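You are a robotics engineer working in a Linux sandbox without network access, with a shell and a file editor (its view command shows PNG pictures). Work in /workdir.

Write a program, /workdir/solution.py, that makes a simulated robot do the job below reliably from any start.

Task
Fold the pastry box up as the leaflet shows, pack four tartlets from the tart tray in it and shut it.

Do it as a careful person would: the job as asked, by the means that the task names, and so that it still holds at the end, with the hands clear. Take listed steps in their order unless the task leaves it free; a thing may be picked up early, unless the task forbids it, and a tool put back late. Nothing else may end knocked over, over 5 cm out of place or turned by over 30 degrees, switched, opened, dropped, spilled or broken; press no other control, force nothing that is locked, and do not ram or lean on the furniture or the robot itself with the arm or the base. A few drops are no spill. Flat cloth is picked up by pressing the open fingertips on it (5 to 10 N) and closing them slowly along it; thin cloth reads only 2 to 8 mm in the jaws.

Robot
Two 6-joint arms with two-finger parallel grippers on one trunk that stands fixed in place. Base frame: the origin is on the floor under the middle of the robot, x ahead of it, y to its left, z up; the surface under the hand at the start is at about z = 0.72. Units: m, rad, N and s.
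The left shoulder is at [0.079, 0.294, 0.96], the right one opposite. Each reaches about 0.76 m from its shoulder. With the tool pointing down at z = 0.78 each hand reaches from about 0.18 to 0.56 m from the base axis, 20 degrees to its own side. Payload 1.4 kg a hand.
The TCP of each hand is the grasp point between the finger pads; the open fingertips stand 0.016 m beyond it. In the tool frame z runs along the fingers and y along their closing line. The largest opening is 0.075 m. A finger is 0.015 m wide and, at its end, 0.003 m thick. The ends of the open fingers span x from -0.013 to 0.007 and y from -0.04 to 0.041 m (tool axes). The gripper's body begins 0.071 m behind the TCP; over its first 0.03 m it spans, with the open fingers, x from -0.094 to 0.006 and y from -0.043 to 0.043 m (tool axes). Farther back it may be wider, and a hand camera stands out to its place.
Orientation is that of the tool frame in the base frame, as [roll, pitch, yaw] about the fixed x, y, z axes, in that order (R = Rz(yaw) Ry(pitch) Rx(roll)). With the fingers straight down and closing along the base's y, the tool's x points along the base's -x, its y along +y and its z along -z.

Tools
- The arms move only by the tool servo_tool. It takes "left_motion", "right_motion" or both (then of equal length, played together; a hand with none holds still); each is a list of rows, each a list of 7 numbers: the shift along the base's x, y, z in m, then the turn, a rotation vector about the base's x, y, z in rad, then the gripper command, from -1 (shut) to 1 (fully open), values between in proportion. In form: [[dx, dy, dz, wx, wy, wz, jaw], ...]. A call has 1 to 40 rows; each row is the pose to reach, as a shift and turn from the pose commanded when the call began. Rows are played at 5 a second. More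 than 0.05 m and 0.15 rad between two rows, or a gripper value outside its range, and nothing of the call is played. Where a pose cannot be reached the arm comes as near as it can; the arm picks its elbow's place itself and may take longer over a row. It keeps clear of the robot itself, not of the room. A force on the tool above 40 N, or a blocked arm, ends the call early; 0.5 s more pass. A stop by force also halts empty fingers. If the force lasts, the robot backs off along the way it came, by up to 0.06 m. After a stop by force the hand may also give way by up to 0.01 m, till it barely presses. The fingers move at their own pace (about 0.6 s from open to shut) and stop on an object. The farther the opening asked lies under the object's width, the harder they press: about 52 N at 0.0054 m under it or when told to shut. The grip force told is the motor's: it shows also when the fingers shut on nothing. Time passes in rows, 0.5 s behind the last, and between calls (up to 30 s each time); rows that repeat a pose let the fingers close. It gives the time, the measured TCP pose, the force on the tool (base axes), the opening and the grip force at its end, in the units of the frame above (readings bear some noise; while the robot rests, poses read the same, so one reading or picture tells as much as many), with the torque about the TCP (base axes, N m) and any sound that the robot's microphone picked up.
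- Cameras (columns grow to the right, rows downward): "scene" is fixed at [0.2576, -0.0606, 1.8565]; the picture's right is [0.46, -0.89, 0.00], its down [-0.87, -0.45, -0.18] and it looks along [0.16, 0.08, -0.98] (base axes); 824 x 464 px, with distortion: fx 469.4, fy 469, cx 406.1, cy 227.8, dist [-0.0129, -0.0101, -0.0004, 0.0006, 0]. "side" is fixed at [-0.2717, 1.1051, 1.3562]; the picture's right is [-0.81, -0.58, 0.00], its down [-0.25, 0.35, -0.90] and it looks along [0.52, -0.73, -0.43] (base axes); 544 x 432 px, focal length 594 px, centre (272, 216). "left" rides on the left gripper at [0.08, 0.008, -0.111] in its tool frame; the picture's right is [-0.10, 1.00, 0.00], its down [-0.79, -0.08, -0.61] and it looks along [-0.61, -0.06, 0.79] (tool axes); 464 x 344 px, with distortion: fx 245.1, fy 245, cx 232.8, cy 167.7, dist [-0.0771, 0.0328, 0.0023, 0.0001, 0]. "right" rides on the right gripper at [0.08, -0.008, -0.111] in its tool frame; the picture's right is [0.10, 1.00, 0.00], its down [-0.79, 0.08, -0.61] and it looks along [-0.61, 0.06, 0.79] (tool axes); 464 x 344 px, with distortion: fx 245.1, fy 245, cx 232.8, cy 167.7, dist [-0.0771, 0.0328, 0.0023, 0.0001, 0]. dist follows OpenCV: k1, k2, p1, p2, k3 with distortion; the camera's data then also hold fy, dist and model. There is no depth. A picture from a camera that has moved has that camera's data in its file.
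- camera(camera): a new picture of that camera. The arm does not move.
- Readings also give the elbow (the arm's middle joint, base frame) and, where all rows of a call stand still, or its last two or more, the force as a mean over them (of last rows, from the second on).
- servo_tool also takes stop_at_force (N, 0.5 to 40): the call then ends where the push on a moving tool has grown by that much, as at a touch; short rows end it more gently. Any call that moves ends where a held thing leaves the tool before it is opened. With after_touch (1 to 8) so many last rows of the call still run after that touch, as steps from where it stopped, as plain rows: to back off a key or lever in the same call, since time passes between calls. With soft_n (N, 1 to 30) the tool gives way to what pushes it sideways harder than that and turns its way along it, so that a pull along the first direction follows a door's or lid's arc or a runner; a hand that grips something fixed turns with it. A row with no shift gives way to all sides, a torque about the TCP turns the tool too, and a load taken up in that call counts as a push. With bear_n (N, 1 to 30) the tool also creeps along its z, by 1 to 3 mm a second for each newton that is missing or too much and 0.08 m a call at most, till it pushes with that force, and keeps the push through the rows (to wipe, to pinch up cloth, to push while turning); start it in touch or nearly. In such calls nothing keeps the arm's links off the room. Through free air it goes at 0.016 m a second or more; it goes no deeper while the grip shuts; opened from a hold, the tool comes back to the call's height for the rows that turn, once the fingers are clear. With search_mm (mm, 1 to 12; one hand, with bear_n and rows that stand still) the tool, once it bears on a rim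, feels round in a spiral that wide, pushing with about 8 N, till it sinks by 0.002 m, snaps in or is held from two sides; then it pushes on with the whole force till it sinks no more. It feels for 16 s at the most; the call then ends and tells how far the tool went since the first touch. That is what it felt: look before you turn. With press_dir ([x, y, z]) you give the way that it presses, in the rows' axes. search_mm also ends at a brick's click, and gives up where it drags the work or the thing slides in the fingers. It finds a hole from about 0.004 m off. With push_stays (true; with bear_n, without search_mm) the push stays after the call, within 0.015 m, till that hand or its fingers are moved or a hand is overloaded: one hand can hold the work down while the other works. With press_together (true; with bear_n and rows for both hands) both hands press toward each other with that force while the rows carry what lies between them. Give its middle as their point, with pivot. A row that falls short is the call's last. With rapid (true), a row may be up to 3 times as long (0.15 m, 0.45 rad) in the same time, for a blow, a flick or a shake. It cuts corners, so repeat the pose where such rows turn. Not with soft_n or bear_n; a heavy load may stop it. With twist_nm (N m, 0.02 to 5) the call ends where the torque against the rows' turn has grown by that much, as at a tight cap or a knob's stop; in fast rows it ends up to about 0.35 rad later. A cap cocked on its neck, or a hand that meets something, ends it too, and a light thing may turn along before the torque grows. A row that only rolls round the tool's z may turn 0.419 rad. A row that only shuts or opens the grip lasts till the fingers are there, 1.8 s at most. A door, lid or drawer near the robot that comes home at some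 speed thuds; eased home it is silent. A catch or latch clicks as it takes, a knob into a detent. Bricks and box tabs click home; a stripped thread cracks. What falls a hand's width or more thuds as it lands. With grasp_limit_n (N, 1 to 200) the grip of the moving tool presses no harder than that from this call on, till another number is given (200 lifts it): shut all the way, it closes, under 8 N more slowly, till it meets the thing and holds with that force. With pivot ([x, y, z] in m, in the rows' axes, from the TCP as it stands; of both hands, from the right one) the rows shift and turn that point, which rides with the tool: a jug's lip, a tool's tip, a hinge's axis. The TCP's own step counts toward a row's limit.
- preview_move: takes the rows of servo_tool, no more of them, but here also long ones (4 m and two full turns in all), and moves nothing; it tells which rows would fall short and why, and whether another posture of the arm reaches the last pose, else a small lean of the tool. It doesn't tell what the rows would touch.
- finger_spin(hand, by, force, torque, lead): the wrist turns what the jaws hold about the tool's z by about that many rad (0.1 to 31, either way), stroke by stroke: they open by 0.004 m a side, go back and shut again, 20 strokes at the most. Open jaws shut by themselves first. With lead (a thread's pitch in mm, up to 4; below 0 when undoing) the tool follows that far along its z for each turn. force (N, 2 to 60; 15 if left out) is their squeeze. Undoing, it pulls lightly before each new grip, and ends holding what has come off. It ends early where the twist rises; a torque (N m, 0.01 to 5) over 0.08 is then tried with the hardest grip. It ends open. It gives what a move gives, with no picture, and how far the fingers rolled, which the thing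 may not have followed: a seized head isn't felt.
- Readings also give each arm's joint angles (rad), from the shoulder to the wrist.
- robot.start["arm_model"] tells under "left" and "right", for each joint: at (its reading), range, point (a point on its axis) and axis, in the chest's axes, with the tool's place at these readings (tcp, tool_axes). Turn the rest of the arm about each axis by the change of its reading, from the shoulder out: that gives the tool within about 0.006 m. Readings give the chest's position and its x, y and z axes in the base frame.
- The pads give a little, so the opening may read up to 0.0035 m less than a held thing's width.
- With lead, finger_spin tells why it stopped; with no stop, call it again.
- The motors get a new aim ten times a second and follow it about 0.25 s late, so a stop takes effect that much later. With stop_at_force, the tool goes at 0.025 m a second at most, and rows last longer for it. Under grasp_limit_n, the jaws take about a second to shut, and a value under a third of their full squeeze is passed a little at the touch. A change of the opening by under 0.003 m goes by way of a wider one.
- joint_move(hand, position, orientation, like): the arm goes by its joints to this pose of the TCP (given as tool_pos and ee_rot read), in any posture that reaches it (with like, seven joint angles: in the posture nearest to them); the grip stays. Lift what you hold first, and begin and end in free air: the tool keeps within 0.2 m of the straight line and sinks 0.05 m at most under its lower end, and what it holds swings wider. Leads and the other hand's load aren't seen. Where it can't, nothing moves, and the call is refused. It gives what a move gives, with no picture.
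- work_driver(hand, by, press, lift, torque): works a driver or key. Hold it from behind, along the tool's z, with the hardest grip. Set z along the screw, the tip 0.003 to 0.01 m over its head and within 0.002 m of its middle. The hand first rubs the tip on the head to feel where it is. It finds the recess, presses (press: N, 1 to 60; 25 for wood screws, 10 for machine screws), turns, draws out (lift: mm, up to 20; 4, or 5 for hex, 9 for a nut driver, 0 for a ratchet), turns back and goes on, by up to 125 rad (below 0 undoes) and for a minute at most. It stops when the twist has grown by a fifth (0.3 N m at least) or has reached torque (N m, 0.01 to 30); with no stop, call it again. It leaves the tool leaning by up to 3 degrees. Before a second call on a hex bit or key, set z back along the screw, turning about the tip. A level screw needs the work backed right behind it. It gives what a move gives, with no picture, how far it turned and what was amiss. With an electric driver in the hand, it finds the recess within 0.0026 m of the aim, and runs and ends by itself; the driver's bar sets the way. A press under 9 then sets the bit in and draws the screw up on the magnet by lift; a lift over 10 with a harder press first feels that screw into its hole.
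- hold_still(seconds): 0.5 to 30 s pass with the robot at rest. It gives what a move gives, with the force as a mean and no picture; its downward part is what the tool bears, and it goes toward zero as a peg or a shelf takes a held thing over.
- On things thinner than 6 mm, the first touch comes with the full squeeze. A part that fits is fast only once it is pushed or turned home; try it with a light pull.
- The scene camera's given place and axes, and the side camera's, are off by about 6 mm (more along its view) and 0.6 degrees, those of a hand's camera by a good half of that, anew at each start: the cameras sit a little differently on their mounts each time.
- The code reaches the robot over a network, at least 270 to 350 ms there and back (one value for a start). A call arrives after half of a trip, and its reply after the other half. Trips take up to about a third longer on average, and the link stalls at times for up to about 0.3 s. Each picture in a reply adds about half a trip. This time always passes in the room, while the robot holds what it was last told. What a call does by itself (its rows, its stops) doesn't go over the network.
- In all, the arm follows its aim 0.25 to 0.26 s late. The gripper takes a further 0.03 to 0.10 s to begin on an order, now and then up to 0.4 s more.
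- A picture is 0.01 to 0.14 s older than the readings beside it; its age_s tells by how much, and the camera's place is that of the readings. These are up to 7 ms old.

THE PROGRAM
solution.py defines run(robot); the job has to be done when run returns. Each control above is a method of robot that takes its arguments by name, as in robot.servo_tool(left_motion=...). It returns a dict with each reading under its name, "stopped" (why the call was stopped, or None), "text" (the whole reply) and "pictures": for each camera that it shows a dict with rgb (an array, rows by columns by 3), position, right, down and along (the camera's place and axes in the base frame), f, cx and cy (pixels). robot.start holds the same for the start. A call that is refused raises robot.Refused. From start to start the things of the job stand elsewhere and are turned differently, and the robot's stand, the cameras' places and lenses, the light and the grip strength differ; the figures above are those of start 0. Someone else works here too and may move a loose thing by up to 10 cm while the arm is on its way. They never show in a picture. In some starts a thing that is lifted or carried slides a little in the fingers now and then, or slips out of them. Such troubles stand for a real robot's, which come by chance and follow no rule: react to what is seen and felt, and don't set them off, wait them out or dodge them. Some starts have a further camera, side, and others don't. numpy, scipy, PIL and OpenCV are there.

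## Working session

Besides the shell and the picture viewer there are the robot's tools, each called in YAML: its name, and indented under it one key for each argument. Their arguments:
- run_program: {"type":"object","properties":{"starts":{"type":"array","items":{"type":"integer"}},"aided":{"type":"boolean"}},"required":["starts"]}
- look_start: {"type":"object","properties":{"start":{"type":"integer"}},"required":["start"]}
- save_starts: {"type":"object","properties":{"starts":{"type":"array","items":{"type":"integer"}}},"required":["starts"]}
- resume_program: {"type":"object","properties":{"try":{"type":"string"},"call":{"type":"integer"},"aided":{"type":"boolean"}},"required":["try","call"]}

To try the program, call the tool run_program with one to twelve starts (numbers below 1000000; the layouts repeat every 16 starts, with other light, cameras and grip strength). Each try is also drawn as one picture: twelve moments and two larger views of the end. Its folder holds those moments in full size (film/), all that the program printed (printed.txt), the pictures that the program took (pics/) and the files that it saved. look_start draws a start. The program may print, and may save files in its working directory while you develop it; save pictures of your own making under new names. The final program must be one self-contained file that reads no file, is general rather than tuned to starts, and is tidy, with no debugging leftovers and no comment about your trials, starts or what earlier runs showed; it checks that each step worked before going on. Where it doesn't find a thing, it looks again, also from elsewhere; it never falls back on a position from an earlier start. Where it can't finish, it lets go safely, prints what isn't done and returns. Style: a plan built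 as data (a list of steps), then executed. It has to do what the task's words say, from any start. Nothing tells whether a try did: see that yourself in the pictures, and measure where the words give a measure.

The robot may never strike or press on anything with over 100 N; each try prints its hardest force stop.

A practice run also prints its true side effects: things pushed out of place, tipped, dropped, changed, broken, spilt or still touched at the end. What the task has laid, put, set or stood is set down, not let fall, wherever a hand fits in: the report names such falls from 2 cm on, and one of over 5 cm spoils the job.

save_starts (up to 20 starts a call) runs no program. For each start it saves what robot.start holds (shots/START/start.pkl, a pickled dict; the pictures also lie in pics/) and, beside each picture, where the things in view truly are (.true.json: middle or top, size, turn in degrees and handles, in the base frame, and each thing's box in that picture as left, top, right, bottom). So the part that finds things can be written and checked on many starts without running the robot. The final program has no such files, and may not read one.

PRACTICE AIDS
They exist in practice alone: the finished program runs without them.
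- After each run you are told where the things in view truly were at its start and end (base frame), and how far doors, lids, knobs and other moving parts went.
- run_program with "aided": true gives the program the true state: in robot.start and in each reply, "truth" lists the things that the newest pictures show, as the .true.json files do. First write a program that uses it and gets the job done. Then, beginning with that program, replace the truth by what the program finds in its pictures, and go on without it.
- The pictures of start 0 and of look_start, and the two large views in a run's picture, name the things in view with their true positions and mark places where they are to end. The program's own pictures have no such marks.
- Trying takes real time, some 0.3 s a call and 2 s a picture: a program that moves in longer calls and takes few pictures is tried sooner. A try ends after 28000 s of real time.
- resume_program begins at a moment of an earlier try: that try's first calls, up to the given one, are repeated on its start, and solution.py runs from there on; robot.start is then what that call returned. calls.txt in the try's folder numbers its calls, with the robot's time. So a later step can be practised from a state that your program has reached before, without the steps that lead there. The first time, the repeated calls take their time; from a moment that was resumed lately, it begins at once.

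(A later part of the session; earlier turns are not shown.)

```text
truly, at the start (base frame, m): pastry box middle [0.447, 0.081, 0.721], turned 16.0 degrees; tartlet middle [0.523, -0.269, 0.733], turned -94.0 degrees; pastry box inside top [0.446, 0.083, 0.723], turned 16.0 degrees; tartlet middle [0.658, -0.338, 0.733], turned -48.0 degrees; tartlet middle [0.451, -0.241, 0.733], turned -117.0 degrees; tartlet middle [0.587, -0.31, 0.733], turned -71.0 degrees; pastry box left side middle [0.35, 0.054, 0.721], turned to 0.0 degrees (shut 90.0, open 0.0); pastry box left back ear middle [0.323, 0.155, 0.721], turned to 0.0 degrees (shut 90.0, open 0.0); pastry box left front ear middle [0.379, -0.048, 0.721], turned to 0.0 degrees (shut 90.0, open 0.0); pastry box back wall middle [0.418, 0.182, 0.721], turned to -0.0 degrees (shut 90.0, open 0.0); pastry box left lid wing middle [0.303, 0.257, 0.721], turned to 0.0 degrees (shut 90.0, open 0.0); pastry box front wall middle [0.475, -0.02, 0.721], turned to -0.0 degrees (shut 90.0, open 0.0); pastry box wall top middle [0.481, -0.041, 0.721], turned to 0.0 degrees (shut 90.0, open 0.0); tart tray middle [0.555, -0.29, 0.724], turned -117.0 degrees; pastry box inner wall middle [0.487, -0.062, 0.721], turned to 0.0 degrees (shut 90.0, open 0.0); pastry box lid middle [0.391, 0.279, 0.721], turned to 0.0 degrees (shut 90.0, open 0.0)
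truly, at the end (base frame, m): pastry box middle [0.381, 0.166, 0.721], turned 4.0 degrees; tartlet middle [0.523, -0.269, 0.733], turned -94.0 degrees; pastry box inside top [0.381, 0.168, 0.723], turned 4.0 degrees; tartlet middle [0.658, -0.338, 0.733], turned -48.0 degrees; tartlet middle [0.451, -0.241, 0.733], turned -117.0 degrees; tartlet middle [0.587, -0.31, 0.733], turned -71.0 degrees; pastry box lid flap middle [0.366, 0.4, 0.877], turned to -1.2 degrees (shut 90.0, open 0.0); pastry box left lid wing middle [0.28, 0.331, 0.808], turned to 1.1 degrees (shut 90.0, open 0.0); pastry box lid middle [0.37, 0.335, 0.806], turned to 6.7 degrees (shut 90.0, open 0.0); pump valve middle [0.37, -0.607, 0.73], turned -90.0 degrees; pastry box right lid wing middle [0.448, 0.332, 0.818], turned to 88.3 degrees (shut 90.0, open 0.0); hopper lid middle [0.46, -0.507, 0.736], turned -90.0 degrees; seal ring middle [0.445, -0.607, 0.724], turned -90.0 degrees; pastry box left back ear middle [0.316, 0.247, 0.739], turned to 87.1 degrees (shut 90.0, open 0.0); pastry box back wall middle [0.375, 0.267, 0.734], turned to 41.1 degrees (shut 90.0, open 0.0); seal ring middle [0.445, -0.682, 0.724], turned -90.0 degrees
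truly, parts that move: pastry box left side turns from 90 (shut) to 0 (open) degrees: 0 at the start, -0.7 to 136.7 on the way, 91.6 at the end; pastry box left back ear turns from 90 (shut) to 0 (open) degrees: 0 at the start, -3 to 147.3 on the way, 87.1 at the end; pastry box left front ear turns from 90 (shut) to 0 (open) degrees: 0 at the start, -3.2 to 135.3 on the way, 89.5 at the end; pastry box back wall turns from 90 (shut) to 0 (open) degrees: -0 at the start, -2.1 to 56.7 on the way, 41.1 at the end; pastry box left lid wing turns from 90 (shut) to 0 (open) degrees: 0 at the start, 0 to 1.4 on the way, 1.1 at the end; pastry box front wall turns from 90 (shut) to 0 (open) degrees: -0 at the start, -0 to 91.9 on the way, 89.2 at the end; pastry box wall top turns from 90 (shut) to 0 (open) degrees: 0 at the start, 0 to 109.6 on the way, 88.1 at the end; pastry box inner wall turns from 90 (shut) to 0 (open) degrees: 0 at the start, 0 to 109.4 on the way, 90.8 at the end
Could not fold the left wing in: the left hand did not get to its place. Not done: fold the left wing in; fold the lid's flap in; bring the box to the tray; pack four tartlets; shut the lid.

start 20: the program ran to its end; ended at 384 s after 181 calls; force stops 0; side effects: none; picture: runs/096_start20/film.png
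truly, at the start (base frame, m): pastry box middle [0.38, 0.09, 0.721], turned 29.0 degrees; tartlet middle [0.57, -0.16, 0.733], turned 99.0 degrees; pastry box inside top [0.379, 0.092, 0.723], turned 29.0 degrees; tartlet middle [0.496, -0.181, 0.733], turned 122.0 degrees; tartlet middle [0.42, -0.185, 0.733], turned 145.0 degrees; tartlet middle [0.346, -0.205, 0.733], turned 168.0 degrees; pastry box left side middle [0.293, 0.041, 0.721], turned to 0.0 degrees (shut 90.0, open 0.0); pastry box left back ear middle [0.242, 0.133, 0.721], turned to 0.0 degrees (shut 90.0, open 0.0); pastry box left front ear middle [0.345, -0.051, 0.721], turned to 0.0 degrees (shut 90.0, open 0.0); pastry box front wall middle [0.431, -0.001, 0.721], turned to -0.0 degrees (shut 90.0, open 0.0); pastry box back wall middle [0.328, 0.182, 0.721], turned to -0.0 degrees (shut 90.0, open 0.0); pastry box wall top middle [0.442, -0.02, 0.721], turned to 0.0 degrees (shut 90.0, open 0.0); pastry box right side middle [0.467, 0.139, 0.721], turned to 0.0 degrees (shut 90.0, open 0.0); pastry box inner wall middle [0.453, -0.039, 0.721], turned to 0.0 degrees (shut 90.0, open 0.0); pastry box right back ear middle [0.416, 0.23, 0.721], turned to 0.0 degrees (shut 90.0, open 0.0); pastry box right front ear middle [0.519, 0.047, 0.721], turned to 0.0 degrees (shut 90.0, open 0.0)
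truly, at the end (base frame, m): pastry box middle [0.386, 0.173, 0.721], turned 25.0 degrees; tartlet middle [0.57, -0.16, 0.733], turned 99.0 degrees; pastry box inside top [0.385, 0.175, 0.723], turned 25.0 degrees; tartlet middle [0.496, -0.181, 0.733], turned 122.0 degrees; tartlet middle [0.42, -0.185, 0.733], turned 145.0 degrees; tartlet middle [0.346, -0.205, 0.733], turned 168.0 degrees; pump valve middle [0.27, -0.507, 0.73], turned -90.0 degrees; pastry box lid flap middle [0.257, 0.445, 0.721], turned to 0.0 degrees (shut 90.0, open 0.0); seal ring middle [0.345, -0.507, 0.724], turned -90.0 degrees; seal ring middle [0.345, -0.582, 0.724], turned -90.0 degrees; pastry box lid middle [0.298, 0.359, 0.722], turned to -0.0 degrees (shut 90.0, open 0.0); pastry box right lid wing middle [0.379, 0.4, 0.722], turned to 0.1 degrees (shut 90.0, open 0.0); pump barrel middle [0.43, -0.507, 0.755], turned -90.0 degrees; hopper lid middle [0.36, -0.407, 0.736], turned -90.0 degrees; pastry box left lid wing middle [0.215, 0.323, 0.722], turned to 0.0 degrees (shut 90.0, open 0.0); push bar middle [0.252, -0.75, 0.732], turned -90.0 degrees
truly, parts that move: pastry box left side turns from 90 (shut) to 0 (open) degrees: 0 at the start, 0 to 0.4 on the way, 0.4 at the end; pastry box left back ear turns from 90 (shut) to 0 (open) degrees: 0 at the start, 0 to 0.3 on the way, 0.3 at the end; pastry box left front ear turns from 90 (shut) to 0 (open) degrees: 0 at the start, 0 to 0.3 on the way, 0.3 at the end; pastry box front wall turns from 90 (shut) to 0 (open) degrees: -0 at the start, -0 to 0.3 on the way, 0.2 at the end; pastry box back wall turns from 90 (shut) to 0 (open) degrees: -0 at the start, -0 to 0.1 on the way, 0 at the end; pastry box wall top turns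 from 90 (shut) to 0 (open) degrees: 0 at the start, 0 to 0 on the way, -0 at the end; pastry box right side turns from 90 (shut) to 0 (open) degrees: 0 at the start, -0.4 to 0.3 on the way, 0.3 at the end; pastry box inner wall turns from 90 (shut) to 0 (open) degrees: 0 at the start, 0 to 0 on the way, -0 at the end
Could not raise the right side: the fold did not stay. Not done: raise the right side; raise the left side; set the right side upright; set the left side upright; fold the left back ear in; fold the right back ear in; fold the left front ear in; fold the right front ear in; raise the front wall; roll the inner wall over the ears and lock it; raise the back wall; raise the lid; fold the right wing in; fold the left wing in; fold the lid's flap in; bring the box to the tray; pack four tartlets; shut the lid.

start 22: the program ran to its end; ended at 823 s after 350 calls; force stops 0; side effects: none; picture: runs/096_start22/film.png
truly, at the start (base frame, m): pastry box middle [0.465, 0.142, 0.721], turned -3.0 degrees; tartlet middle [0.422, -0.109, 0.733], turned -98.0 degrees; pastry box inside top [0.465, 0.144, 0.723], turned -3.0 degrees; tartlet middle [0.499, -0.111, 0.733], turned -75.0 degrees; tartlet middle [0.649, -0.132, 0.733], turned -29.0 degrees; tartlet middle [0.573, -0.13, 0.733], turned -52.0 degrees; pastry box left side middle [0.365, 0.148, 0.721], turned to 0.0 degrees (shut 90.0, open 0.0); pump valve middle [0.37, -0.507, 0.73], turned -90.0 degrees; pastry box left front ear middle [0.359, 0.042, 0.721], turned to 0.0 degrees (shut 90.0, open 0.0); pastry box left back ear middle [0.371, 0.252, 0.721], turned to 0.0 degrees (shut 90.0, open 0.0); seal ring middle [0.445, -0.507, 0.724], turned -90.0 degrees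; pastry box front wall middle [0.459, 0.037, 0.721], turned to -0.0 degrees (shut 90.0, open 0.0); pastry box back wall middle [0.47, 0.247, 0.721], turned to -0.0 degrees (shut 90.0, open 0.0); pastry box wall top middle [0.457, 0.015, 0.721], turned to 0.0 degrees (shut 90.0, open 0.0); hopper lid middle [0.46, -0.407, 0.736], turned -90.0 degrees; seal ring middle [0.445, -0.582, 0.724], turned -90.0 degrees
truly, at the end (base frame, m): pastry box middle [0.402, 0.184, 0.721], turned -7.0 degrees; tartlet middle [0.422, -0.109, 0.733], turned -98.0 degrees; pastry box inside top [0.402, 0.186, 0.723], turned -7.0 degrees; tartlet middle [0.499, -0.111, 0.733], turned -75.0 degrees; tartlet middle [0.649, -0.132, 0.733], turned -29.0 degrees; tartlet middle [0.573, -0.13, 0.733], turned -52.0 degrees; pastry box left lid wing middle [0.335, 0.401, 0.722], turned to 0.1 degrees (shut 90.0, open 0.0); pump valve middle [0.37, -0.507, 0.73], turned -90.0 degrees; pastry box lid flap middle [0.436, 0.483, 0.722], turned to 0.0 degrees (shut 90.0, open 0.0); pastry box lid middle [0.425, 0.388, 0.722], turned to -0.0 degrees (shut 90.0, open 0.0); seal ring middle [0.445, -0.507, 0.724], turned -90.0 degrees; pastry box left back ear middle [0.342, 0.279, 0.747], turned to 78.6 degrees (shut 90.0, open 0.0); seal ring middle [0.445, -0.582, 0.724], turned -90.0 degrees; push bar middle [0.352, -0.75, 0.732], turned -90.0 degrees; hopper lid middle [0.46, -0.407, 0.736], turned -90.0 degrees; pastry box back wall middle [0.414, 0.289, 0.722], turned to 0.0 degrees (shut 90.0, open 0.0)
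truly, parts that move: pastry box left side turns from 90 (shut) to 0 (open) degrees: 0 at the start, -0.3 to 136.8 on the way, 65.4 at the end; pastry box left front ear turns from 90 (shut) to 0 (open) degrees: 0 at the start, -2.8 to 156.7 on the way, 92.4 at the end; pastry box left back ear turns from 90 (shut) to 0 (open) degrees: 0 at the start, -2.5 to 153 on the way, 78.6 at the end; pastry box front wall turns from 90 (shut) to 0 (open) degrees: -0 at the start, -0 to 118.8 on the way, 74.7 at the end; pastry box back wall turns from 90 (shut) to 0 (open) degrees: -0 at the start, -1.4 to 1.1 on the way, 0 at the end; pastry box wall top turns from 90 (shut) to 0 (open) degrees: 0 at the start, -1.5 to 14.2 on the way, 2.1 at the end; pastry box left lid wing turns from 90 (shut) to 0 (open) degrees: 0 at the start, 0 to 0.2 on the way, 0.1 at the end; pastry box lid flap turns from 90 (shut) to 0 (open) degrees: 0 at the start, 0 to 0 on the way, 0 at the end
Could not roll the inner wall over the ears and lock it: the tabs did not click. Not done: roll the inner wall over the ears and lock it; raise the back wall; raise the lid; fold the right wing in; fold the left wing in; fold the lid's flap in; bring the box to the tray; pack four tartlets; shut the lid.

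start 25: the program ran to its end; ended at 1728 s after 638 calls; force stops 1, the hardest at 40 N; side effects: none; picture: runs/096_start25/film.png
truly, at the start (base frame, m): pastry box middle [0.423, 0.003, 0.721], turned 8.0 degrees; tartlet middle [0.617, -0.223, 0.733], turned 126.0 degrees; pastry box inside top [0.423, 0.005, 0.723], turned 8.0 degrees; tartlet middle [0.541, -0.232, 0.733], turned 149.0 degrees; tartlet middle [0.689, -0.198, 0.733], turned 103.0 degrees; tartlet middle [0.468, -0.257, 0.733], turned 172.0 degrees; pastry box left side middle [0.324, -0.01, 0.721], turned to 0.0 degrees (shut 90.0, open 0.0); pastry box left back ear middle [0.31, 0.094, 0.721], turned to 0.0 degrees (shut 90.0, open 0.0); pastry box back wall middle [0.409, 0.108, 0.721], turned to -0.0 degrees (shut 90.0, open 0.0); pastry box left front ear middle [0.338, -0.115, 0.721], turned to 0.0 degrees (shut 90.0, open 0.0); pastry box left lid wing middle [0.305, 0.197, 0.721], turned to 0.0 degrees (shut 90.0, open 0.0); pastry box inner wall middle [0.443, -0.144, 0.721], turned to 0.0 degrees (shut 90.0, open 0.0); pastry box wall top middle [0.44, -0.123, 0.721], turned to 0.0 degrees (shut 90.0, open 0.0); pastry box lid middle [0.395, 0.207, 0.721], turned to 0.0 degrees (shut 90.0, open 0.0); pastry box front wall middle [0.437, -0.101, 0.721], turned to -0.0 degrees (shut 90.0, open 0.0); tart tray middle [0.579, -0.227, 0.724], turned 103.0 degrees
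truly, at the end (base frame, m): pastry box middle [0.381, 0.072, 0.721], turned -1.0 degrees; tartlet middle [0.617, -0.223, 0.733], turned 126.0 degrees; pastry box inside top [0.381, 0.074, 0.723], turned -1.0 degrees; tartlet middle [0.541, -0.232, 0.733], turned 149.0 degrees; tartlet middle [0.689, -0.198, 0.733], turned 103.0 degrees; tartlet middle [0.468, -0.257, 0.733], turned 172.0 degrees; pastry box lid flap middle [0.386, 0.311, 0.864], turned to 58.7 degrees (shut 90.0, open 0.0); pump valve middle [0.37, -0.607, 0.73], turned -90.0 degrees; hopper lid middle [0.46, -0.507, 0.736], turned -90.0 degrees; seal ring middle [0.445, -0.607, 0.724], turned -90.0 degrees; dishcloth middle [0.415, 0.652, 0.725]; pastry box left lid wing middle [0.307, 0.245, 0.81], turned to 87.6 degrees (shut 90.0, open 0.0); pastry box lid middle [0.385, 0.25, 0.798], turned to -0.6 degrees (shut 90.0, open 0.0); seal ring middle [0.445, -0.682, 0.724], turned -90.0 degrees; pump barrel middle [0.53, -0.607, 0.755], turned -90.0 degrees; pastry box right lid wing middle [0.462, 0.241, 0.81], turned to 89.7 degrees (shut 90.0, open 0.0)
truly, parts that move: pastry box left side turns from 90 (shut) to 0 (open) degrees: 0 at the start, -0.5 to 135.5 on the way, 88.3 at the end; pastry box left back ear turns from 90 (shut) to 0 (open) degrees: 0 at the start, -0.7 to 151.8 on the way, 83.2 at the end; pastry box back wall turns from 90 (shut) to 0 (open) degrees: -0 at the start, -2.6 to 71.9 on the way, 40.2 at the end; pastry box left front ear turns from 90 (shut) to 0 (open) degrees: 0 at the start, -1.8 to 131.9 on the way, 89.4 at the end; pastry box left lid wing turns from 90 (shut) to 0 (open) degrees: 0 at the start, 0 to 148.1 on the way, 87.6 at the end; pastry box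 inner wall turns from 90 (shut) to 0 (open) degrees: 0 at the start, 0 to 110.6 on the way, 95.1 at the end; pastry box wall top turns from 90 (shut) to 0 (open) degrees: 0 at the start, 0 to 109.5 on the way, 83.7 at the end; pastry box lid turns from 90 (shut) to 0 (open) degrees: 0 at the start, -1.4 to 15.5 on the way, -0.6 at the end
Could not pack four tartlets: 0 tartlets are in the box. Not done: pack four tartlets; shut the lid.

start 26: the program ran to its end; ended at 433 s after 206 calls; force stops 0; side effects: none; picture: runs/096_start26/film.png
truly, at the start (base frame, m): pastry box middle [0.467, 0.17, 0.721], turned -21.0 degrees; tartlet middle [0.509, -0.157, 0.733], turned -117.0 degrees; pastry box inside top [0.468, 0.171, 0.723], turned -21.0 degrees; tartlet middle [0.454, -0.104, 0.733], turned -140.0 degrees; tartlet middle [0.607, -0.273, 0.733], turned -71.0 degrees; tartlet middle [0.552, -0.22, 0.733], turned -94.0 degrees; pastry box left front ear middle [0.336, 0.106, 0.721], turned to 0.0 degrees (shut 90.0, open 0.0); pastry box wall top middle [0.422, 0.051, 0.721], turned to 0.0 degrees (shut 90.0, open 0.0); pastry box inner wall middle [0.414, 0.031, 0.721], turned to 0.0 degrees (shut 90.0, open 0.0); pastry box front wall middle [0.43, 0.071, 0.721], turned to -0.0 degrees (shut 90.0, open 0.0); pastry box left side middle [0.374, 0.205, 0.721], turned to 0.0 degrees (shut 90.0, open 0.0); pastry box right front ear middle [0.523, 0.035, 0.721], turned to 0.0 degrees (shut 90.0, open 0.0); pump valve middle [0.37, -0.507, 0.73], turned -90.0 degrees; pastry box left back ear middle [0.411, 0.303, 0.721], turned to 0.0 degrees (shut 90.0, open 0.0); pastry box right side middle [0.561, 0.134, 0.721], turned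 to 0.0 degrees (shut 90.0, open 0.0); pastry box back wall middle [0.505, 0.268, 0.721], turned to -0.0 degrees (shut 90.0, open 0.0)
truly, at the end (base frame, m): pastry box middle [0.434, 0.173, 0.721], turned -16.0 degrees; tartlet middle [0.509, -0.157, 0.733], turned -117.0 degrees; pastry box inside top [0.434, 0.174, 0.723], turned -16.0 degrees; tartlet middle [0.454, -0.104, 0.733], turned -140.0 degrees; tartlet middle [0.607, -0.273, 0.733], turned -71.0 degrees; tartlet middle [0.552, -0.22, 0.733], turned -94.0 degrees; pump valve middle [0.37, -0.507, 0.73], turned -90.0 degrees; seal ring middle [0.445, -0.507, 0.724], turned -90.0 degrees; seal ring middle [0.445, -0.582, 0.724], turned -90.0 degrees; pastry box left lid wing middle [0.404, 0.398, 0.722], turned to 0.1 degrees (shut 90.0, open 0.0); hopper lid middle [0.46, -0.407, 0.736], turned -90.0 degrees; push bar middle [0.352, -0.75, 0.732], turned -90.0 degrees; pump barrel middle [0.53, -0.507, 0.755], turned -90.0 degrees; pastry box left back ear middle [0.367, 0.301, 0.722], turned to 0.2 degrees (shut 90.0, open 0.0); pastry box lid flap middle [0.518, 0.462, 0.721], turned to 0.0 degrees (shut 90.0, open 0.0); dishcloth middle [0.415, 0.752, 0.725]
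truly, parts that move: pastry box left front ear turns from 90 (shut) to 0 (open) degrees: 0 at the start, 0 to 0 on the way, 0 at the end; pastry box wall top turns from 90 (shut) to 0 (open) degrees: 0 at the start, 0 to 0 on the way, -0 at the end; pastry box inner wall turns from 90 (shut) to 0 (open) degrees: 0 at the start, 0 to 0 on the way, -0 at the end; pastry box front wall turns from 90 (shut) to 0 (open) degrees: -0 at the start, -0 to -0 on the way, 0 at the end; pastry box left side turns from 90 (shut) to 0 (open) degrees: 0 at the start, 0 to 0.3 on the way, 0.3 at the end; pastry box right front ear turns from 90 (shut) to 0 (open) degrees: 0 at the start, 0 to 0 on the way, 0 at the end; pastry box left back ear turns from 90 (shut) to 0 (open) degrees: 0 at the start, 0 to 0.2 on the way, 0.2 at the end; pastry box right side turns from 90 (shut) to 0 (open) degrees: 0 at the start, -0.1 to 0.1 on the way, 0.1 at the end
Could not raise the right side: the fold did not stay. Not done: raise the right side; raise the left side; set the right side upright; set the left side upright; fold the left back ear in; fold the right back ear in; fold the left front ear in; fold the right front ear in; raise the front wall; roll the inner wall over the ears and lock it; raise the back wall; raise the lid; fold the right wing in; fold the left wing in; fold the lid's flap in; bring the box to the tray; pack four tartlets; shut the lid.

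start 27: the program ran to its end; ended at 1065 s after 473 calls; force stops 1, the hardest at 40 N; side effects: none; picture: runs/096_start27/film.png
truly, at the start (base frame, m): pastry box middle [0.33, 0.072, 0.721], turned 11.0 degrees; tartlet middle [0.473, -0.216, 0.733], turned 132.0 degrees; pastry box inside top [0.329, 0.074, 0.723], turned 11.0 degrees; tartlet middle [0.423, -0.273, 0.733], turned 155.0 degrees; tartlet middle [0.31, -0.375, 0.733], turned -159.0 degrees; tartlet middle [0.361, -0.318, 0.733], turned 178.0 degrees; pastry box left side middle [0.231, 0.053, 0.721], turned to 0.0 degrees (shut 90.0, open 0.0); pastry box left front ear middle [0.251, -0.051, 0.721], turned to 0.0 degrees (shut 90.0, open 0.0); pastry box front wall middle [0.349, -0.031, 0.721], turned to -0.0 degrees (shut 90.0, open 0.0); tart tray middle [0.392, -0.296, 0.724], turned 132.0 degrees; pastry box wall top middle [0.353, -0.053, 0.721], turned to 0.0 degrees (shut 90.0, open 0.0); pastry box inner wall middle [0.357, -0.074, 0.721], turned to 0.0 degrees (shut 90.0, open 0.0); pastry box left back ear middle [0.212, 0.156, 0.721], turned to 0.0 degrees (shut 90.0, open 0.0); pastry box back wall middle [0.31, 0.175, 0.721], turned to -0.0 degrees (shut 90.0, open 0.0); hopper lid middle [0.36, -0.507, 0.736], turned -90.0 degrees; pastry box right side middle [0.428, 0.091, 0.721], turned to 0.0 degrees (shut 90.0, open 0.0)
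truly, at the end (base frame, m): pastry box middle [0.403, 0.145, 0.721], turned -5.0 degrees; tartlet middle [0.473, -0.216, 0.733], turned 132.0 degrees; pastry box inside top [0.403, 0.147, 0.723], turned -5.0 degrees; tartlet middle [0.423, -0.273, 0.733], turned 155.0 degrees; tartlet middle [0.31, -0.375, 0.733], turned -159.0 degrees; tartlet middle [0.361, -0.318, 0.733], turned 178.0 degrees; pump valve middle [0.27, -0.607, 0.73], turned -90.0 degrees; dishcloth middle [0.315, 0.652, 0.725]; hopper lid middle [0.36, -0.507, 0.736], turned -90.0 degrees; seal ring middle [0.345, -0.607, 0.724], turned -90.0 degrees; pastry box left lid wing middle [0.331, 0.361, 0.722], turned to 0.6 degrees (shut 90.0, open 0.0); pastry box lid flap middle [0.429, 0.445, 0.722], turned to 0.1 degrees (shut 90.0, open 0.0); pump barrel middle [0.43, -0.607, 0.755], turned -90.0 degrees; seal ring middle [0.345, -0.682, 0.724], turned -90.0 degrees; pastry box lid middle [0.421, 0.35, 0.722], turned to -0.3 degrees (shut 90.0, open 0.0); piston middle [0.505, -0.607, 0.769], turned -90.0 degrees
truly, parts that move: pastry box left side turns from 90 (shut) to 0 (open) degrees: 0 at the start, -0.4 to 139.3 on the way, 82.9 at the end; pastry box left front ear turns from 90 (shut) to 0 (open) degrees: 0 at the start, -6.8 to 151.4 on the way, 87.7 at the end; pastry box front wall turns from 90 (shut) to 0 (open) degrees: -0 at the start, -0.2 to 108.4 on the way, 50.4 at the end; pastry box wall top turns from 90 (shut) to 0 (open) degrees: 0 at the start, 0 to 98.7 on the way, 37.7 at the end; pastry box inner wall turns from 90 (shut) to 0 (open) degrees: 0 at the start, -1.8 to 123.5 on the way, 71.3 at the end; pastry box left back ear turns from 90 (shut) to 0 (open)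 degrees: 0 at the start, -8.4 to 147.2 on the way, 76 at the end; pastry box back wall turns from 90 (shut) to 0 (open) degrees: -0 at the start, -6.3 to 0.8 on the way, 0.2 at the end; pastry box right side turns from 90 (shut) to 0 (open) degrees: 0 at the start, -0.7 to 145.9 on the way, 87 at the end
Could not roll the inner wall over the ears and lock it: the tabs did not click. Not done: roll the inner wall over the ears and lock it; raise the back wall; raise the lid; fold the right wing in; fold the left wing in; fold the lid's flap in; bring the box to the tray; pack four tartlets; shut the lid.

start 29: the program ran to its end; ended at 527 s after 236 calls; force stops 0; side effects: none; picture: runs/096_start29/film.png
truly, at the start (base frame, m): pastry box middle [0.431, 0.116, 0.721], turned -174.0 degrees; tartlet middle [0.642, -0.248, 0.733], turned -40.0 degrees; pastry box inside top [0.431, 0.114, 0.723], turned -174.0 degrees; tartlet middle [0.49, -0.259, 0.733], turned -86.0 degrees; tartlet middle [0.717, -0.235, 0.733], turned -17.0 degrees; tartlet middle [0.566, -0.246, 0.733], turned -63.0 degrees; pump valve middle [0.32, -0.607, 0.73], turned -90.0 degrees; seal ring middle [0.395, -0.607, 0.724], turned -90.0 degrees; hopper lid middle [0.41, -0.507, 0.736], turned -90.0 degrees; seal ring middle [0.395, -0.682, 0.724], turned -90.0 degrees; pump barrel middle [0.48, -0.607, 0.755], turned -90.0 degrees; pastry box right side middle [0.332, 0.106, 0.721], turned to 0.0 degrees (shut 90.0, open 0.0); pastry box right back ear middle [0.342, 0.002, 0.721], turned to 0.0 degrees (shut 90.0, open 0.0); pastry box right front ear middle [0.321, 0.211, 0.721], turned to 0.0 degrees (shut 90.0, open 0.0); pastry box right lid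 wing middle [0.362, -0.1, 0.721], turned to 0.0 degrees (shut 90.0, open 0.0); pastry box back wall middle [0.442, 0.011, 0.721], turned to -0.0 degrees (shut 90.0, open 0.0)
truly, at the end (base frame, m): pastry box middle [0.448, 0.161, 0.721], turned 159.0 degrees; tartlet middle [0.642, -0.248, 0.733], turned -40.0 degrees; pastry box inside top [0.448, 0.159, 0.723], turned 159.0 degrees; tartlet middle [0.49, -0.259, 0.733], turned -86.0 degrees; tartlet middle [0.717, -0.235, 0.733], turned -17.0 degrees; tartlet middle [0.566, -0.246, 0.733], turned -63.0 degrees; pump valve middle [0.32, -0.607, 0.73], turned -90.0 degrees; hopper lid middle [0.41, -0.507, 0.736], turned -90.0 degrees; seal ring middle [0.395, -0.607, 0.724], turned -90.0 degrees; dishcloth middle [0.365, 0.652, 0.725]; seal ring middle [0.395, -0.682, 0.724], turned -90.0 degrees; pump barrel middle [0.48, -0.607, 0.755], turned -90.0 degrees; pastry box right front ear middle [0.394, 0.296, 0.722], turned to 0.2 degrees (shut 90.0, open 0.0); piston middle [0.555, -0.607, 0.769], turned -90.0 degrees; piston middle [0.555, -0.682, 0.769], turned -90.0 degrees; cocoa bowl middle [0.382, 0.84, 0.747], turned -90.0 degrees
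truly, parts that move: pastry box right side turns from 90 (shut) to 0 (open) degrees: 0 at the start, 0 to 0.4 on the way, 0.2 at the end; pastry box right back ear turns from 90 (shut) to 0 (open) degrees: 0 at the start, 0 to 0.3 on the way, 0.3 at the end; pastry box right front ear turns from 90 (shut) to 0 (open) degrees: 0 at the start, 0 to 0.2 on the way, 0.2 at the end; pastry box right lid wing turns from 90 (shut) to 0 (open) degrees: 0 at the start, 0 to 0.2 on the way, 0.2 at the end; pastry box back wall turns from 90 (shut) to 0 (open) degrees: -0 at the start, -0 to -0 on the way, 0 at the end; pastry box inner wall turns from 90 (shut) to 0 (open) degrees: 0 at the start, -0.5 to 0 on the way, -0 at the end; pastry box left side turns from 90 (shut) to 0 (open) degrees: 0 at the start, 0 to 0.3 on the way, 0.3 at the end; pastry box front wall turns from 90 (shut) to 0 (open) degrees: -0 at the start, -0.2 to 0.4 on the way, 0.2 at the end
Could not raise the right side: the fold did not stay. Not done: raise the right side; raise the left side; set the right side upright; set the left side upright; fold the left back ear in; fold the right back ear in; fold the left front ear in; fold the right front ear in; raise the front wall; roll the inner wall over the ears and lock it; raise the back wall; raise the lid; fold the right wing in; fold the left wing in; fold the lid's flap in; bring the box to the tray; pack four tartlets; shut the lid.

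start 30: the program ran to its end; ended at 1107 s after 468 calls; force stops 1, the hardest at 40 N; side effects: none; picture: runs/096_start30/film.png
truly, at the start (base frame, m): pastry box middle [0.455, 0.301, 0.721], turned 19.0 degrees; tartlet middle [0.521, -0.086, 0.733], turned -94.0 degrees; pastry box inside top [0.454, 0.303, 0.723], turned 19.0 degrees; tartlet middle [0.657, -0.154, 0.733], turned -48.0 degrees; tartlet middle [0.586, -0.127, 0.733], turned -71.0 degrees; tartlet middle [0.45, -0.059, 0.733], turned -117.0 degrees; pump valve middle [0.37, -0.457, 0.73], turned -90.0 degrees; seal ring middle [0.445, -0.457, 0.724], turned -90.0 degrees; seal ring middle [0.445, -0.532, 0.724], turned -90.0 degrees; pump barrel middle [0.53, -0.457, 0.755], turned -90.0 degrees; hopper lid middle [0.46, -0.357, 0.736], turned -90.0 degrees; pastry box left front ear middle [0.395, 0.168, 0.721], turned to 0.0 degrees (shut 90.0, open 0.0); push bar middle [0.352, -0.7, 0.732], turned -90.0 degrees; pastry box left side middle [0.36, 0.269, 0.721], turned to 0.0 degrees (shut 90.0, open 0.0); piston middle [0.605, -0.457, 0.769], turned -90.0 degrees; piston middle [0.605, -0.532, 0.769], turned -90.0 degrees
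truly, at the end (base frame, m): pastry box middle [0.384, 0.176, 0.721], turned 5.0 degrees; tartlet middle [0.518, -0.097, 0.733], turned -91.0 degrees; pastry box inside top [0.384, 0.178, 0.723], turned 5.0 degrees; tartlet middle [0.658, -0.158, 0.733], turned -44.0 degrees; tartlet middle [0.585, -0.135, 0.733], turned -67.0 degrees; tartlet middle [0.446, -0.073, 0.733], turned -114.0 degrees; pastry box lid flap middle [0.362, 0.433, 0.842], turned to 0.7 degrees (shut 90.0, open 0.0); pastry box left lid wing middle [0.278, 0.355, 0.782], turned to 0.8 degrees (shut 90.0, open 0.0); pump valve middle [0.37, -0.457, 0.73], turned -90.0 degrees; pastry box lid middle [0.368, 0.361, 0.78], turned to 33.0 degrees (shut 90.0, open 0.0); seal ring middle [0.445, -0.532, 0.724], turned -90.0 degrees; push bar middle [0.352, -0.7, 0.732], turned -90.0 degrees; pastry box right lid wing middle [0.45, 0.361, 0.791], turned to 70.8 degrees (shut 90.0, open 0.0); seal ring middle [0.445, -0.457, 0.724], turned -90.0 degrees; pastry box left back ear middle [0.316, 0.259, 0.74], turned to 76.9 degrees (shut 90.0, open 0.0); hopper lid middle [0.46, -0.357, 0.736], turned -90.0 degrees
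truly, parts that move: pastry box left front ear turns from 90 (shut) to 0 (open) degrees: 0 at the start, -1.7 to 136.2 on the way, 89.4 at the end; pastry box left side turns from 90 (shut) to 0 (open) degrees: 0 at the start, -1.3 to 135.6 on the way, 89.1 at the end; pastry box left lid wing turns from 90 (shut) to 0 (open) degrees: 0 at the start, 0 to 2 on the way, 0.8 at the end; pastry box lid flap turns from 90 (shut) to 0 (open) degrees: 0 at the start, -12.4 to 8.7 on the way, 0.7 at the end; pastry box lid turns from 90 (shut) to 0 (open) degrees: 0 at the start, -0.5 to 74.6 on the way, 33 at the end; pastry box left back ear turns from 90 (shut) to 0 (open) degrees: 0 at the start, -0.8 to 148.8 on the way, 76.9 at the end; pastry box back wall turns from 90 (shut) to 0 (open) degrees: -0 at the start, -7.1 to 15.2 on the way, 7.7 at the end; pastry box right lid wing turns from 90 (shut) to 0 (open) degrees: 0 at the start, -20.2 to 121.5 on the way, 70.8 at the end
Could not fold the left wing in: the left hand did not get to its place. Not done: fold the left wing in; fold the lid's flap in; bring the box to the tray; pack four tartlets; shut the lid.

start 31: the program ran to its end; ended at 751 s after 306 calls; force stops 0; side effects: tart box on the floor; tart box right dust is still touched; picture: runs/096_start31/film.png
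truly, at the start (base frame, m): pastry box middle [0.449, 0.165, 0.721], turned -23.0 degrees; tartlet middle [0.537, -0.273, 0.733], turned -54.0 degrees; pastry box inside top [0.45, 0.166, 0.723], turned -23.0 degrees; tartlet middle [0.464, -0.252, 0.733], turned -77.0 degrees; tartlet middle [0.387, -0.247, 0.733], turned -100.0 degrees; tartlet middle [0.613, -0.278, 0.733], turned -31.0 degrees; pastry box left front ear middle [0.316, 0.105, 0.721], turned to 0.0 degrees (shut 90.0, open 0.0); pastry box inner wall middle [0.392, 0.027, 0.721], turned to 0.0 degrees (shut 90.0, open 0.0); pastry box wall top middle [0.4, 0.047, 0.721], turned to 0.0 degrees (shut 90.0, open 0.0); tart tray middle [0.5, -0.262, 0.724], turned -100.0 degrees; pastry box front wall middle [0.409, 0.067, 0.721], turned to -0.0 degrees (shut 90.0, open 0.0); pastry box left side middle [0.357, 0.203, 0.721], turned to 0.0 degrees (shut 90.0, open 0.0); pastry box right front ear middle [0.501, 0.028, 0.721], turned to 0.0 degrees (shut 90.0, open 0.0); pastry box left back ear middle [0.397, 0.299, 0.721], turned to 0.0 degrees (shut 90.0, open 0.0); hopper lid middle [0.46, -0.507, 0.736], turned -90.0 degrees; pastry box right side middle [0.542, 0.126, 0.721], turned to 0.0 degrees (shut 90.0, open 0.0)
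truly, at the end (base frame, m): pastry box middle [0.098, -0.297, 0.116], turned -162.0 degrees; tartlet middle [0.537, -0.273, 0.733], turned -54.0 degrees; pastry box inside top [0.097, -0.295, 0.116], turned -162.0 degrees; tartlet middle [0.464, -0.252, 0.733], turned -77.0 degrees; tartlet middle [0.369, -0.243, 0.733], turned -68.0 degrees; tartlet middle [0.613, -0.278, 0.733], turned -31.0 degrees; pump valve middle [0.37, -0.607, 0.73], turned -90.0 degrees; tart tray middle [0.5, -0.262, 0.724], turned -100.0 degrees; hopper lid middle [0.463, -0.508, 0.736], turned -90.0 degrees; seal ring middle [0.445, -0.607, 0.724], turned -90.0 degrees; seal ring middle [0.445, -0.682, 0.724], turned -90.0 degrees; pump barrel middle [0.53, -0.607, 0.755], turned -90.0 degrees; push bar middle [0.352, -0.85, 0.732], turned -90.0 degrees; piston middle [0.605, -0.607, 0.769], turned -90.0 degrees; piston middle [0.605, -0.682, 0.769], turned -90.0 degrees
truly, parts that move: pastry box left front ear turns from 90 (shut) to 0 (open) degrees: 0 at the start, -1.7 to 133.6 on the way, 78.1 at the end; pastry box inner wall turns from 90 (shut) to 0 (open) degrees: 0 at the start, 0 to 110 on the way, 62.3 at the end; pastry box wall top turns from 90 (shut) to 0 (open) degrees: 0 at the start, 0 to 105.1 on the way, 25.2 at the end; pastry box front wall turns from 90 (shut) to 0 (open) degrees: -0 at the start, -0 to 91.1 on the way, 49.4 at the end; pastry box left side turns from 90 (shut) to 0 (open) degrees: 0 at the start, -0.2 to 135.4 on the way, 80 at the end; pastry box right front ear turns from 90 (shut) to 0 (open) degrees: 0 at the start, -22.9 to 142.6 on the way, 79 at the end; pastry box left back ear turns from 90 (shut) to 0 (open) degrees: 0 at the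 start, -0.5 to 149.4 on the way, 77.9 at the end; pastry box right side turns from 90 (shut) to 0 (open) degrees: 0 at the start, -0.3 to 146 on the way, 81.2 at the end
Could not roll the inner wall over the ears and lock it: the left hand did not get to its place. Not done: roll the inner wall over the ears and lock it; raise the back wall; raise the lid; fold the right wing in; fold the left wing in; fold the lid's flap in; bring the box to the tray; pack four tartlets; shut the lid.
The left hand is not back at its place: the left hand did not get to its place
```

```bash
cd /workdir && cat > sg.sh <<'EOF'
#!/bin/bash
# sg.sh RUN STARTS FROM_STEP TO_STEP [width]: the log between two steps
for s in ${2//,/ }; do d=runs/$(printf %03d $((10#$1)))_start$s; [ -f $d/all.txt ] || continue; echo "--- $s"; awk -v a="== step $(($3-1)) " -v b="== step $4 " -v z=$3 'BEGIN{f=(z==0)} index($0,a)==1{f=1;next} f{print} index($0,b)==1{f=0}' $d/all.txt | sed -E 's/ +/ /g; s/ t0( |$)/ /; s/(-?[0-9]+)\.[0-9]( |$)/\1 /g; s/ ('"${DROP:-ZZ}"')-?[0-9]+//g; s/ (l|r) ([-0-9]+) ([-0-9]+) ([-0-9]+) F/ \1 \2 \3 \4 F/; s/ +/ /g' | { [ -n "$NOBOX" ] && sed -E 's/\| box [-0-9]+ [-0-9]+ [-0-9]+ y[-0-9]+//' || cat; } | grep -E "${PAT:-.}" | head -${N:-400} | cut -c1-${5:-140}; done
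EOF
chmod +x sg.sh; ALL=16,17,18,19,20,22,25,26,27,29,30,31; PAT='failed' ./sg.sh 96 $ALL 0 30 | tr '\n' ';' | sed 's/;---/\n/g; s/ !! //g; s/ failed//g' | cut -c1-600; echo; ./sg.sh 96 20 2 4 | head -50
```

```text
--- 16;145 fold the right back ear in: the fold did not stay;267 roll the inner wall over the ears and lock it: the tabs did not click;321 roll the inner wall over the ears and lock it: the tabs did not click;368 roll the inner wall over the ears and lock it: the tabs did not click;442 roll the inner wall over the ears and lock it: the tabs did not click
 17;22 slide the blank between the arms: the box is not where it was;66 slide the blank between the arms: the box does not slide;142 raise the right side: the fold did not stay;367 raise the back wall: the fold did not stay;380 raise the back wall: the fold did not stay;393 raise the back wall: the fold did not stay;406 raise the back wall: the fold did not stay
 18;144 fold the right back ear in: the fold did not stay;190 fold the right front ear in: the fold did not stay;353 fold the left wing in: the left hand did not get to its place;379 fold the left wing in: the left hand did not get to its place;401 fold the left wing in: the left hand did not get to its place;427 fold the left wing in: the left hand did not get to its place
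 19;318 fold the left wing in: the left hand did not get to its place;344 fold the left wing in: the left hand did not get to its place;370 fold the left wing in: the left hand did not get to its place;396 fold the left wing in: the left hand did not get to its place
 20;22 slide the blank between the arms: the box is not where it was;50 raise the right side: the box is not where it was;92 raise the right side: the fold did not stay;134 raise the right side: the fold did not stay;180 raise the right side: the fold did not stay
 22;194 roll the inner wall over the ears and lock it: the box is not where it was;244 roll the inner wall over the ears and lock it: the tabs did not click;295 roll the inner wall over the ears and lock it: the tabs did not click;347 roll the inner wall over the ears and lock it: the tabs did not click
 25;71 raise the right side: the box is not where it was;183 fold the right back ear in: the fold did not stay;295 roll the inner wall over the ears and lock it: the tabs did not click;478 pack four tartlets: 0 tartlets are in the box;531 pack four tartlets: 0 tartlets are in the box;584 pack four tartlets: 0 tartlets are in the box;637 pack four tartlets: 0 tartlets are in the box
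 26;22 slide the blank between the arms: the box is not where it was;82 raise the right side: the fold did not stay;127 raise the right side: the fold did not stay;164 raise the right side: the fold did not stay;205 raise the right side: the fold did not stay
 27;57 slide the blank between the arms: the box does not slide;132 raise the right side: the box is not where it was;262 fold the right back ear in: the fold did not stay;335 roll the inner wall over the ears and lock it: the box is not where it was;382 roll the inner wall over the ears and lock it: the tabs did not click;424 roll the inner wall over the ears and lock it: the tabs did not click;470 roll the inner wall over the ears and lock it: the tabs did not click
 29;27 slide the blank between the arms: the box is not where it was;70 raise the right side: the box is not where it was;124 raise the right side: the fold did not stay;178 raise the right side: the fold did not stay;235 raise the right side: the fold did not stay
 30;232 roll the inner wall over the ears and lock it: the tabs did not click;271 raise the back wall: the box is not where it was;322 fold the right wing in: the card is not in the fingers;363 fold the right wing in: the card is not in the fingers;390 fold the left wing in: the left hand did not get to its place;416 fold the left wing in: the left hand did not get to its place;441 fold the left wing in: the left hand did not get to its place;465 fold the left wing in: the left hand did not get to its place
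 31;22 slide the blank between the arms: the box is not where it was;146 fold the right back ear in: the fold did not stay;251 roll the inner wall over the ears and lock it: the tabs did not click;293 roll the inner wall over the ears and lock it: the tabs did not click;300 roll the inner wall over the ears and lock it: the left hand did not get to its place;303 roll the inner wall over the ears and lock it: the left hand did not get to its place;

--- 20
choose left 0 slack 39
19 see 0.86 | box 3 -2 1 y0 
20 dragged | l 40 70 0 F -2 -4 10 w69 | box 42 49 1 y-2 
22 see 0.12 | box 12 -17 1 y27 
 !! 22 slide the blank between the arms failed: the box is not where it was
24 found 0.95 scene 389 157 26 | box 1 -2 1 y1 
choose left 0 slack 37
26 see 0.96 | box 1 -5 1 y1 
choose left 0 slack 39
28 see 0.84 | box 1 -3 1 y0 
29 dragged | l -6 15 0 F -3 -4 12 w69 | box 4 -0 1 y0 
31 see 0.12 | box 16 -10 1 y27 
== step 2 place_blank [] call 32 t72 | box 16 -10 1 y27 
34 found 0.96 scene 389 161 26 | box 1 -2 1 y1 
choose right 30 0 slack 7
36 cal 0.99 True | r 8 15 177 F -1 -1 -0 w75 | box 0 -2 1 y1 
choose right 20 0 slack 24
38 cal 0.92 True | r -32 -52 98 F 0 1 -0 w75 | box -0 -2 1 y0 
choose right 30 40 slack 25
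40 cal 0.95 True | r -16 15 91 F -3 -1 -1 w75 | box -1 -2 1 y0 
choose right 20 0 slack 18
42 cal 0.82 True | r -35 -26 52 F -2 -1 0 w75 | box -2 -3 1 y0 
44 after 0.95 0 0 0 | box -2 -3 1 y0 
== step 3 calibrate ['right'] call 45 t105 | box -2 -3 1 y0 
choose left 0 slack 39
47 see 0.85 | box -1 -4 1 y0 
48 dragged | l -4 13 0 F -2 -3 9 w69 | box -1 -2 1 y-1 
50 see 0.13 | box 10 -13 1 y25 
 !! 50 raise the right side failed: the box is not where it was
52 found 0.94 scene 391 164 26 | box -3 -3 1 y-0 
choose left 0 slack 37
54 see 1.00 | box -2 -6 1 y-0 
choose left 0 slack 39
56 see 0.87 | box -2 -6 1 y-0 
57 dragged | l -9 10 -0 F -3 -2 9 w69 | box -1 -5 1 y-0 
59 see 0.10 | box 14 -10 1 y26 
choose left 90 10 slack 15
61 see 0.00 | box 14 -10 1 y26 
65 closed | l 98 105 -4 F -0 -2 20 w36 g4 | box 13 -6 2 y26 
66 rolled | l 97 84 -1 F -2 1 9 w0 g15 | box 14 -3 2 y27 
69 see 0.09 RBE=23~15 | box 14 -3 1 y27 
choose left -2 58 -1 3 slack 5
71 see 0.14 RBE=23~15 | box 14 -3 1 y27 
73 clamped | l 100 93 11 F 2 0 -1 w0 g38 | box 14 -3 1 y27 
choose left 0 slack 32
76 see 0.12 RS=-2~15 RBE=30~15 | box 14 -3 1 y27 
choose left -2 58 -1 3 slack 5
78 see 0.16 RBE=30~15 | box 14 -3 1 y27 
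80 clamped | l 101 91 10 F 4 1 -1 w0 g42 | box 14 -3 1 y27 
```

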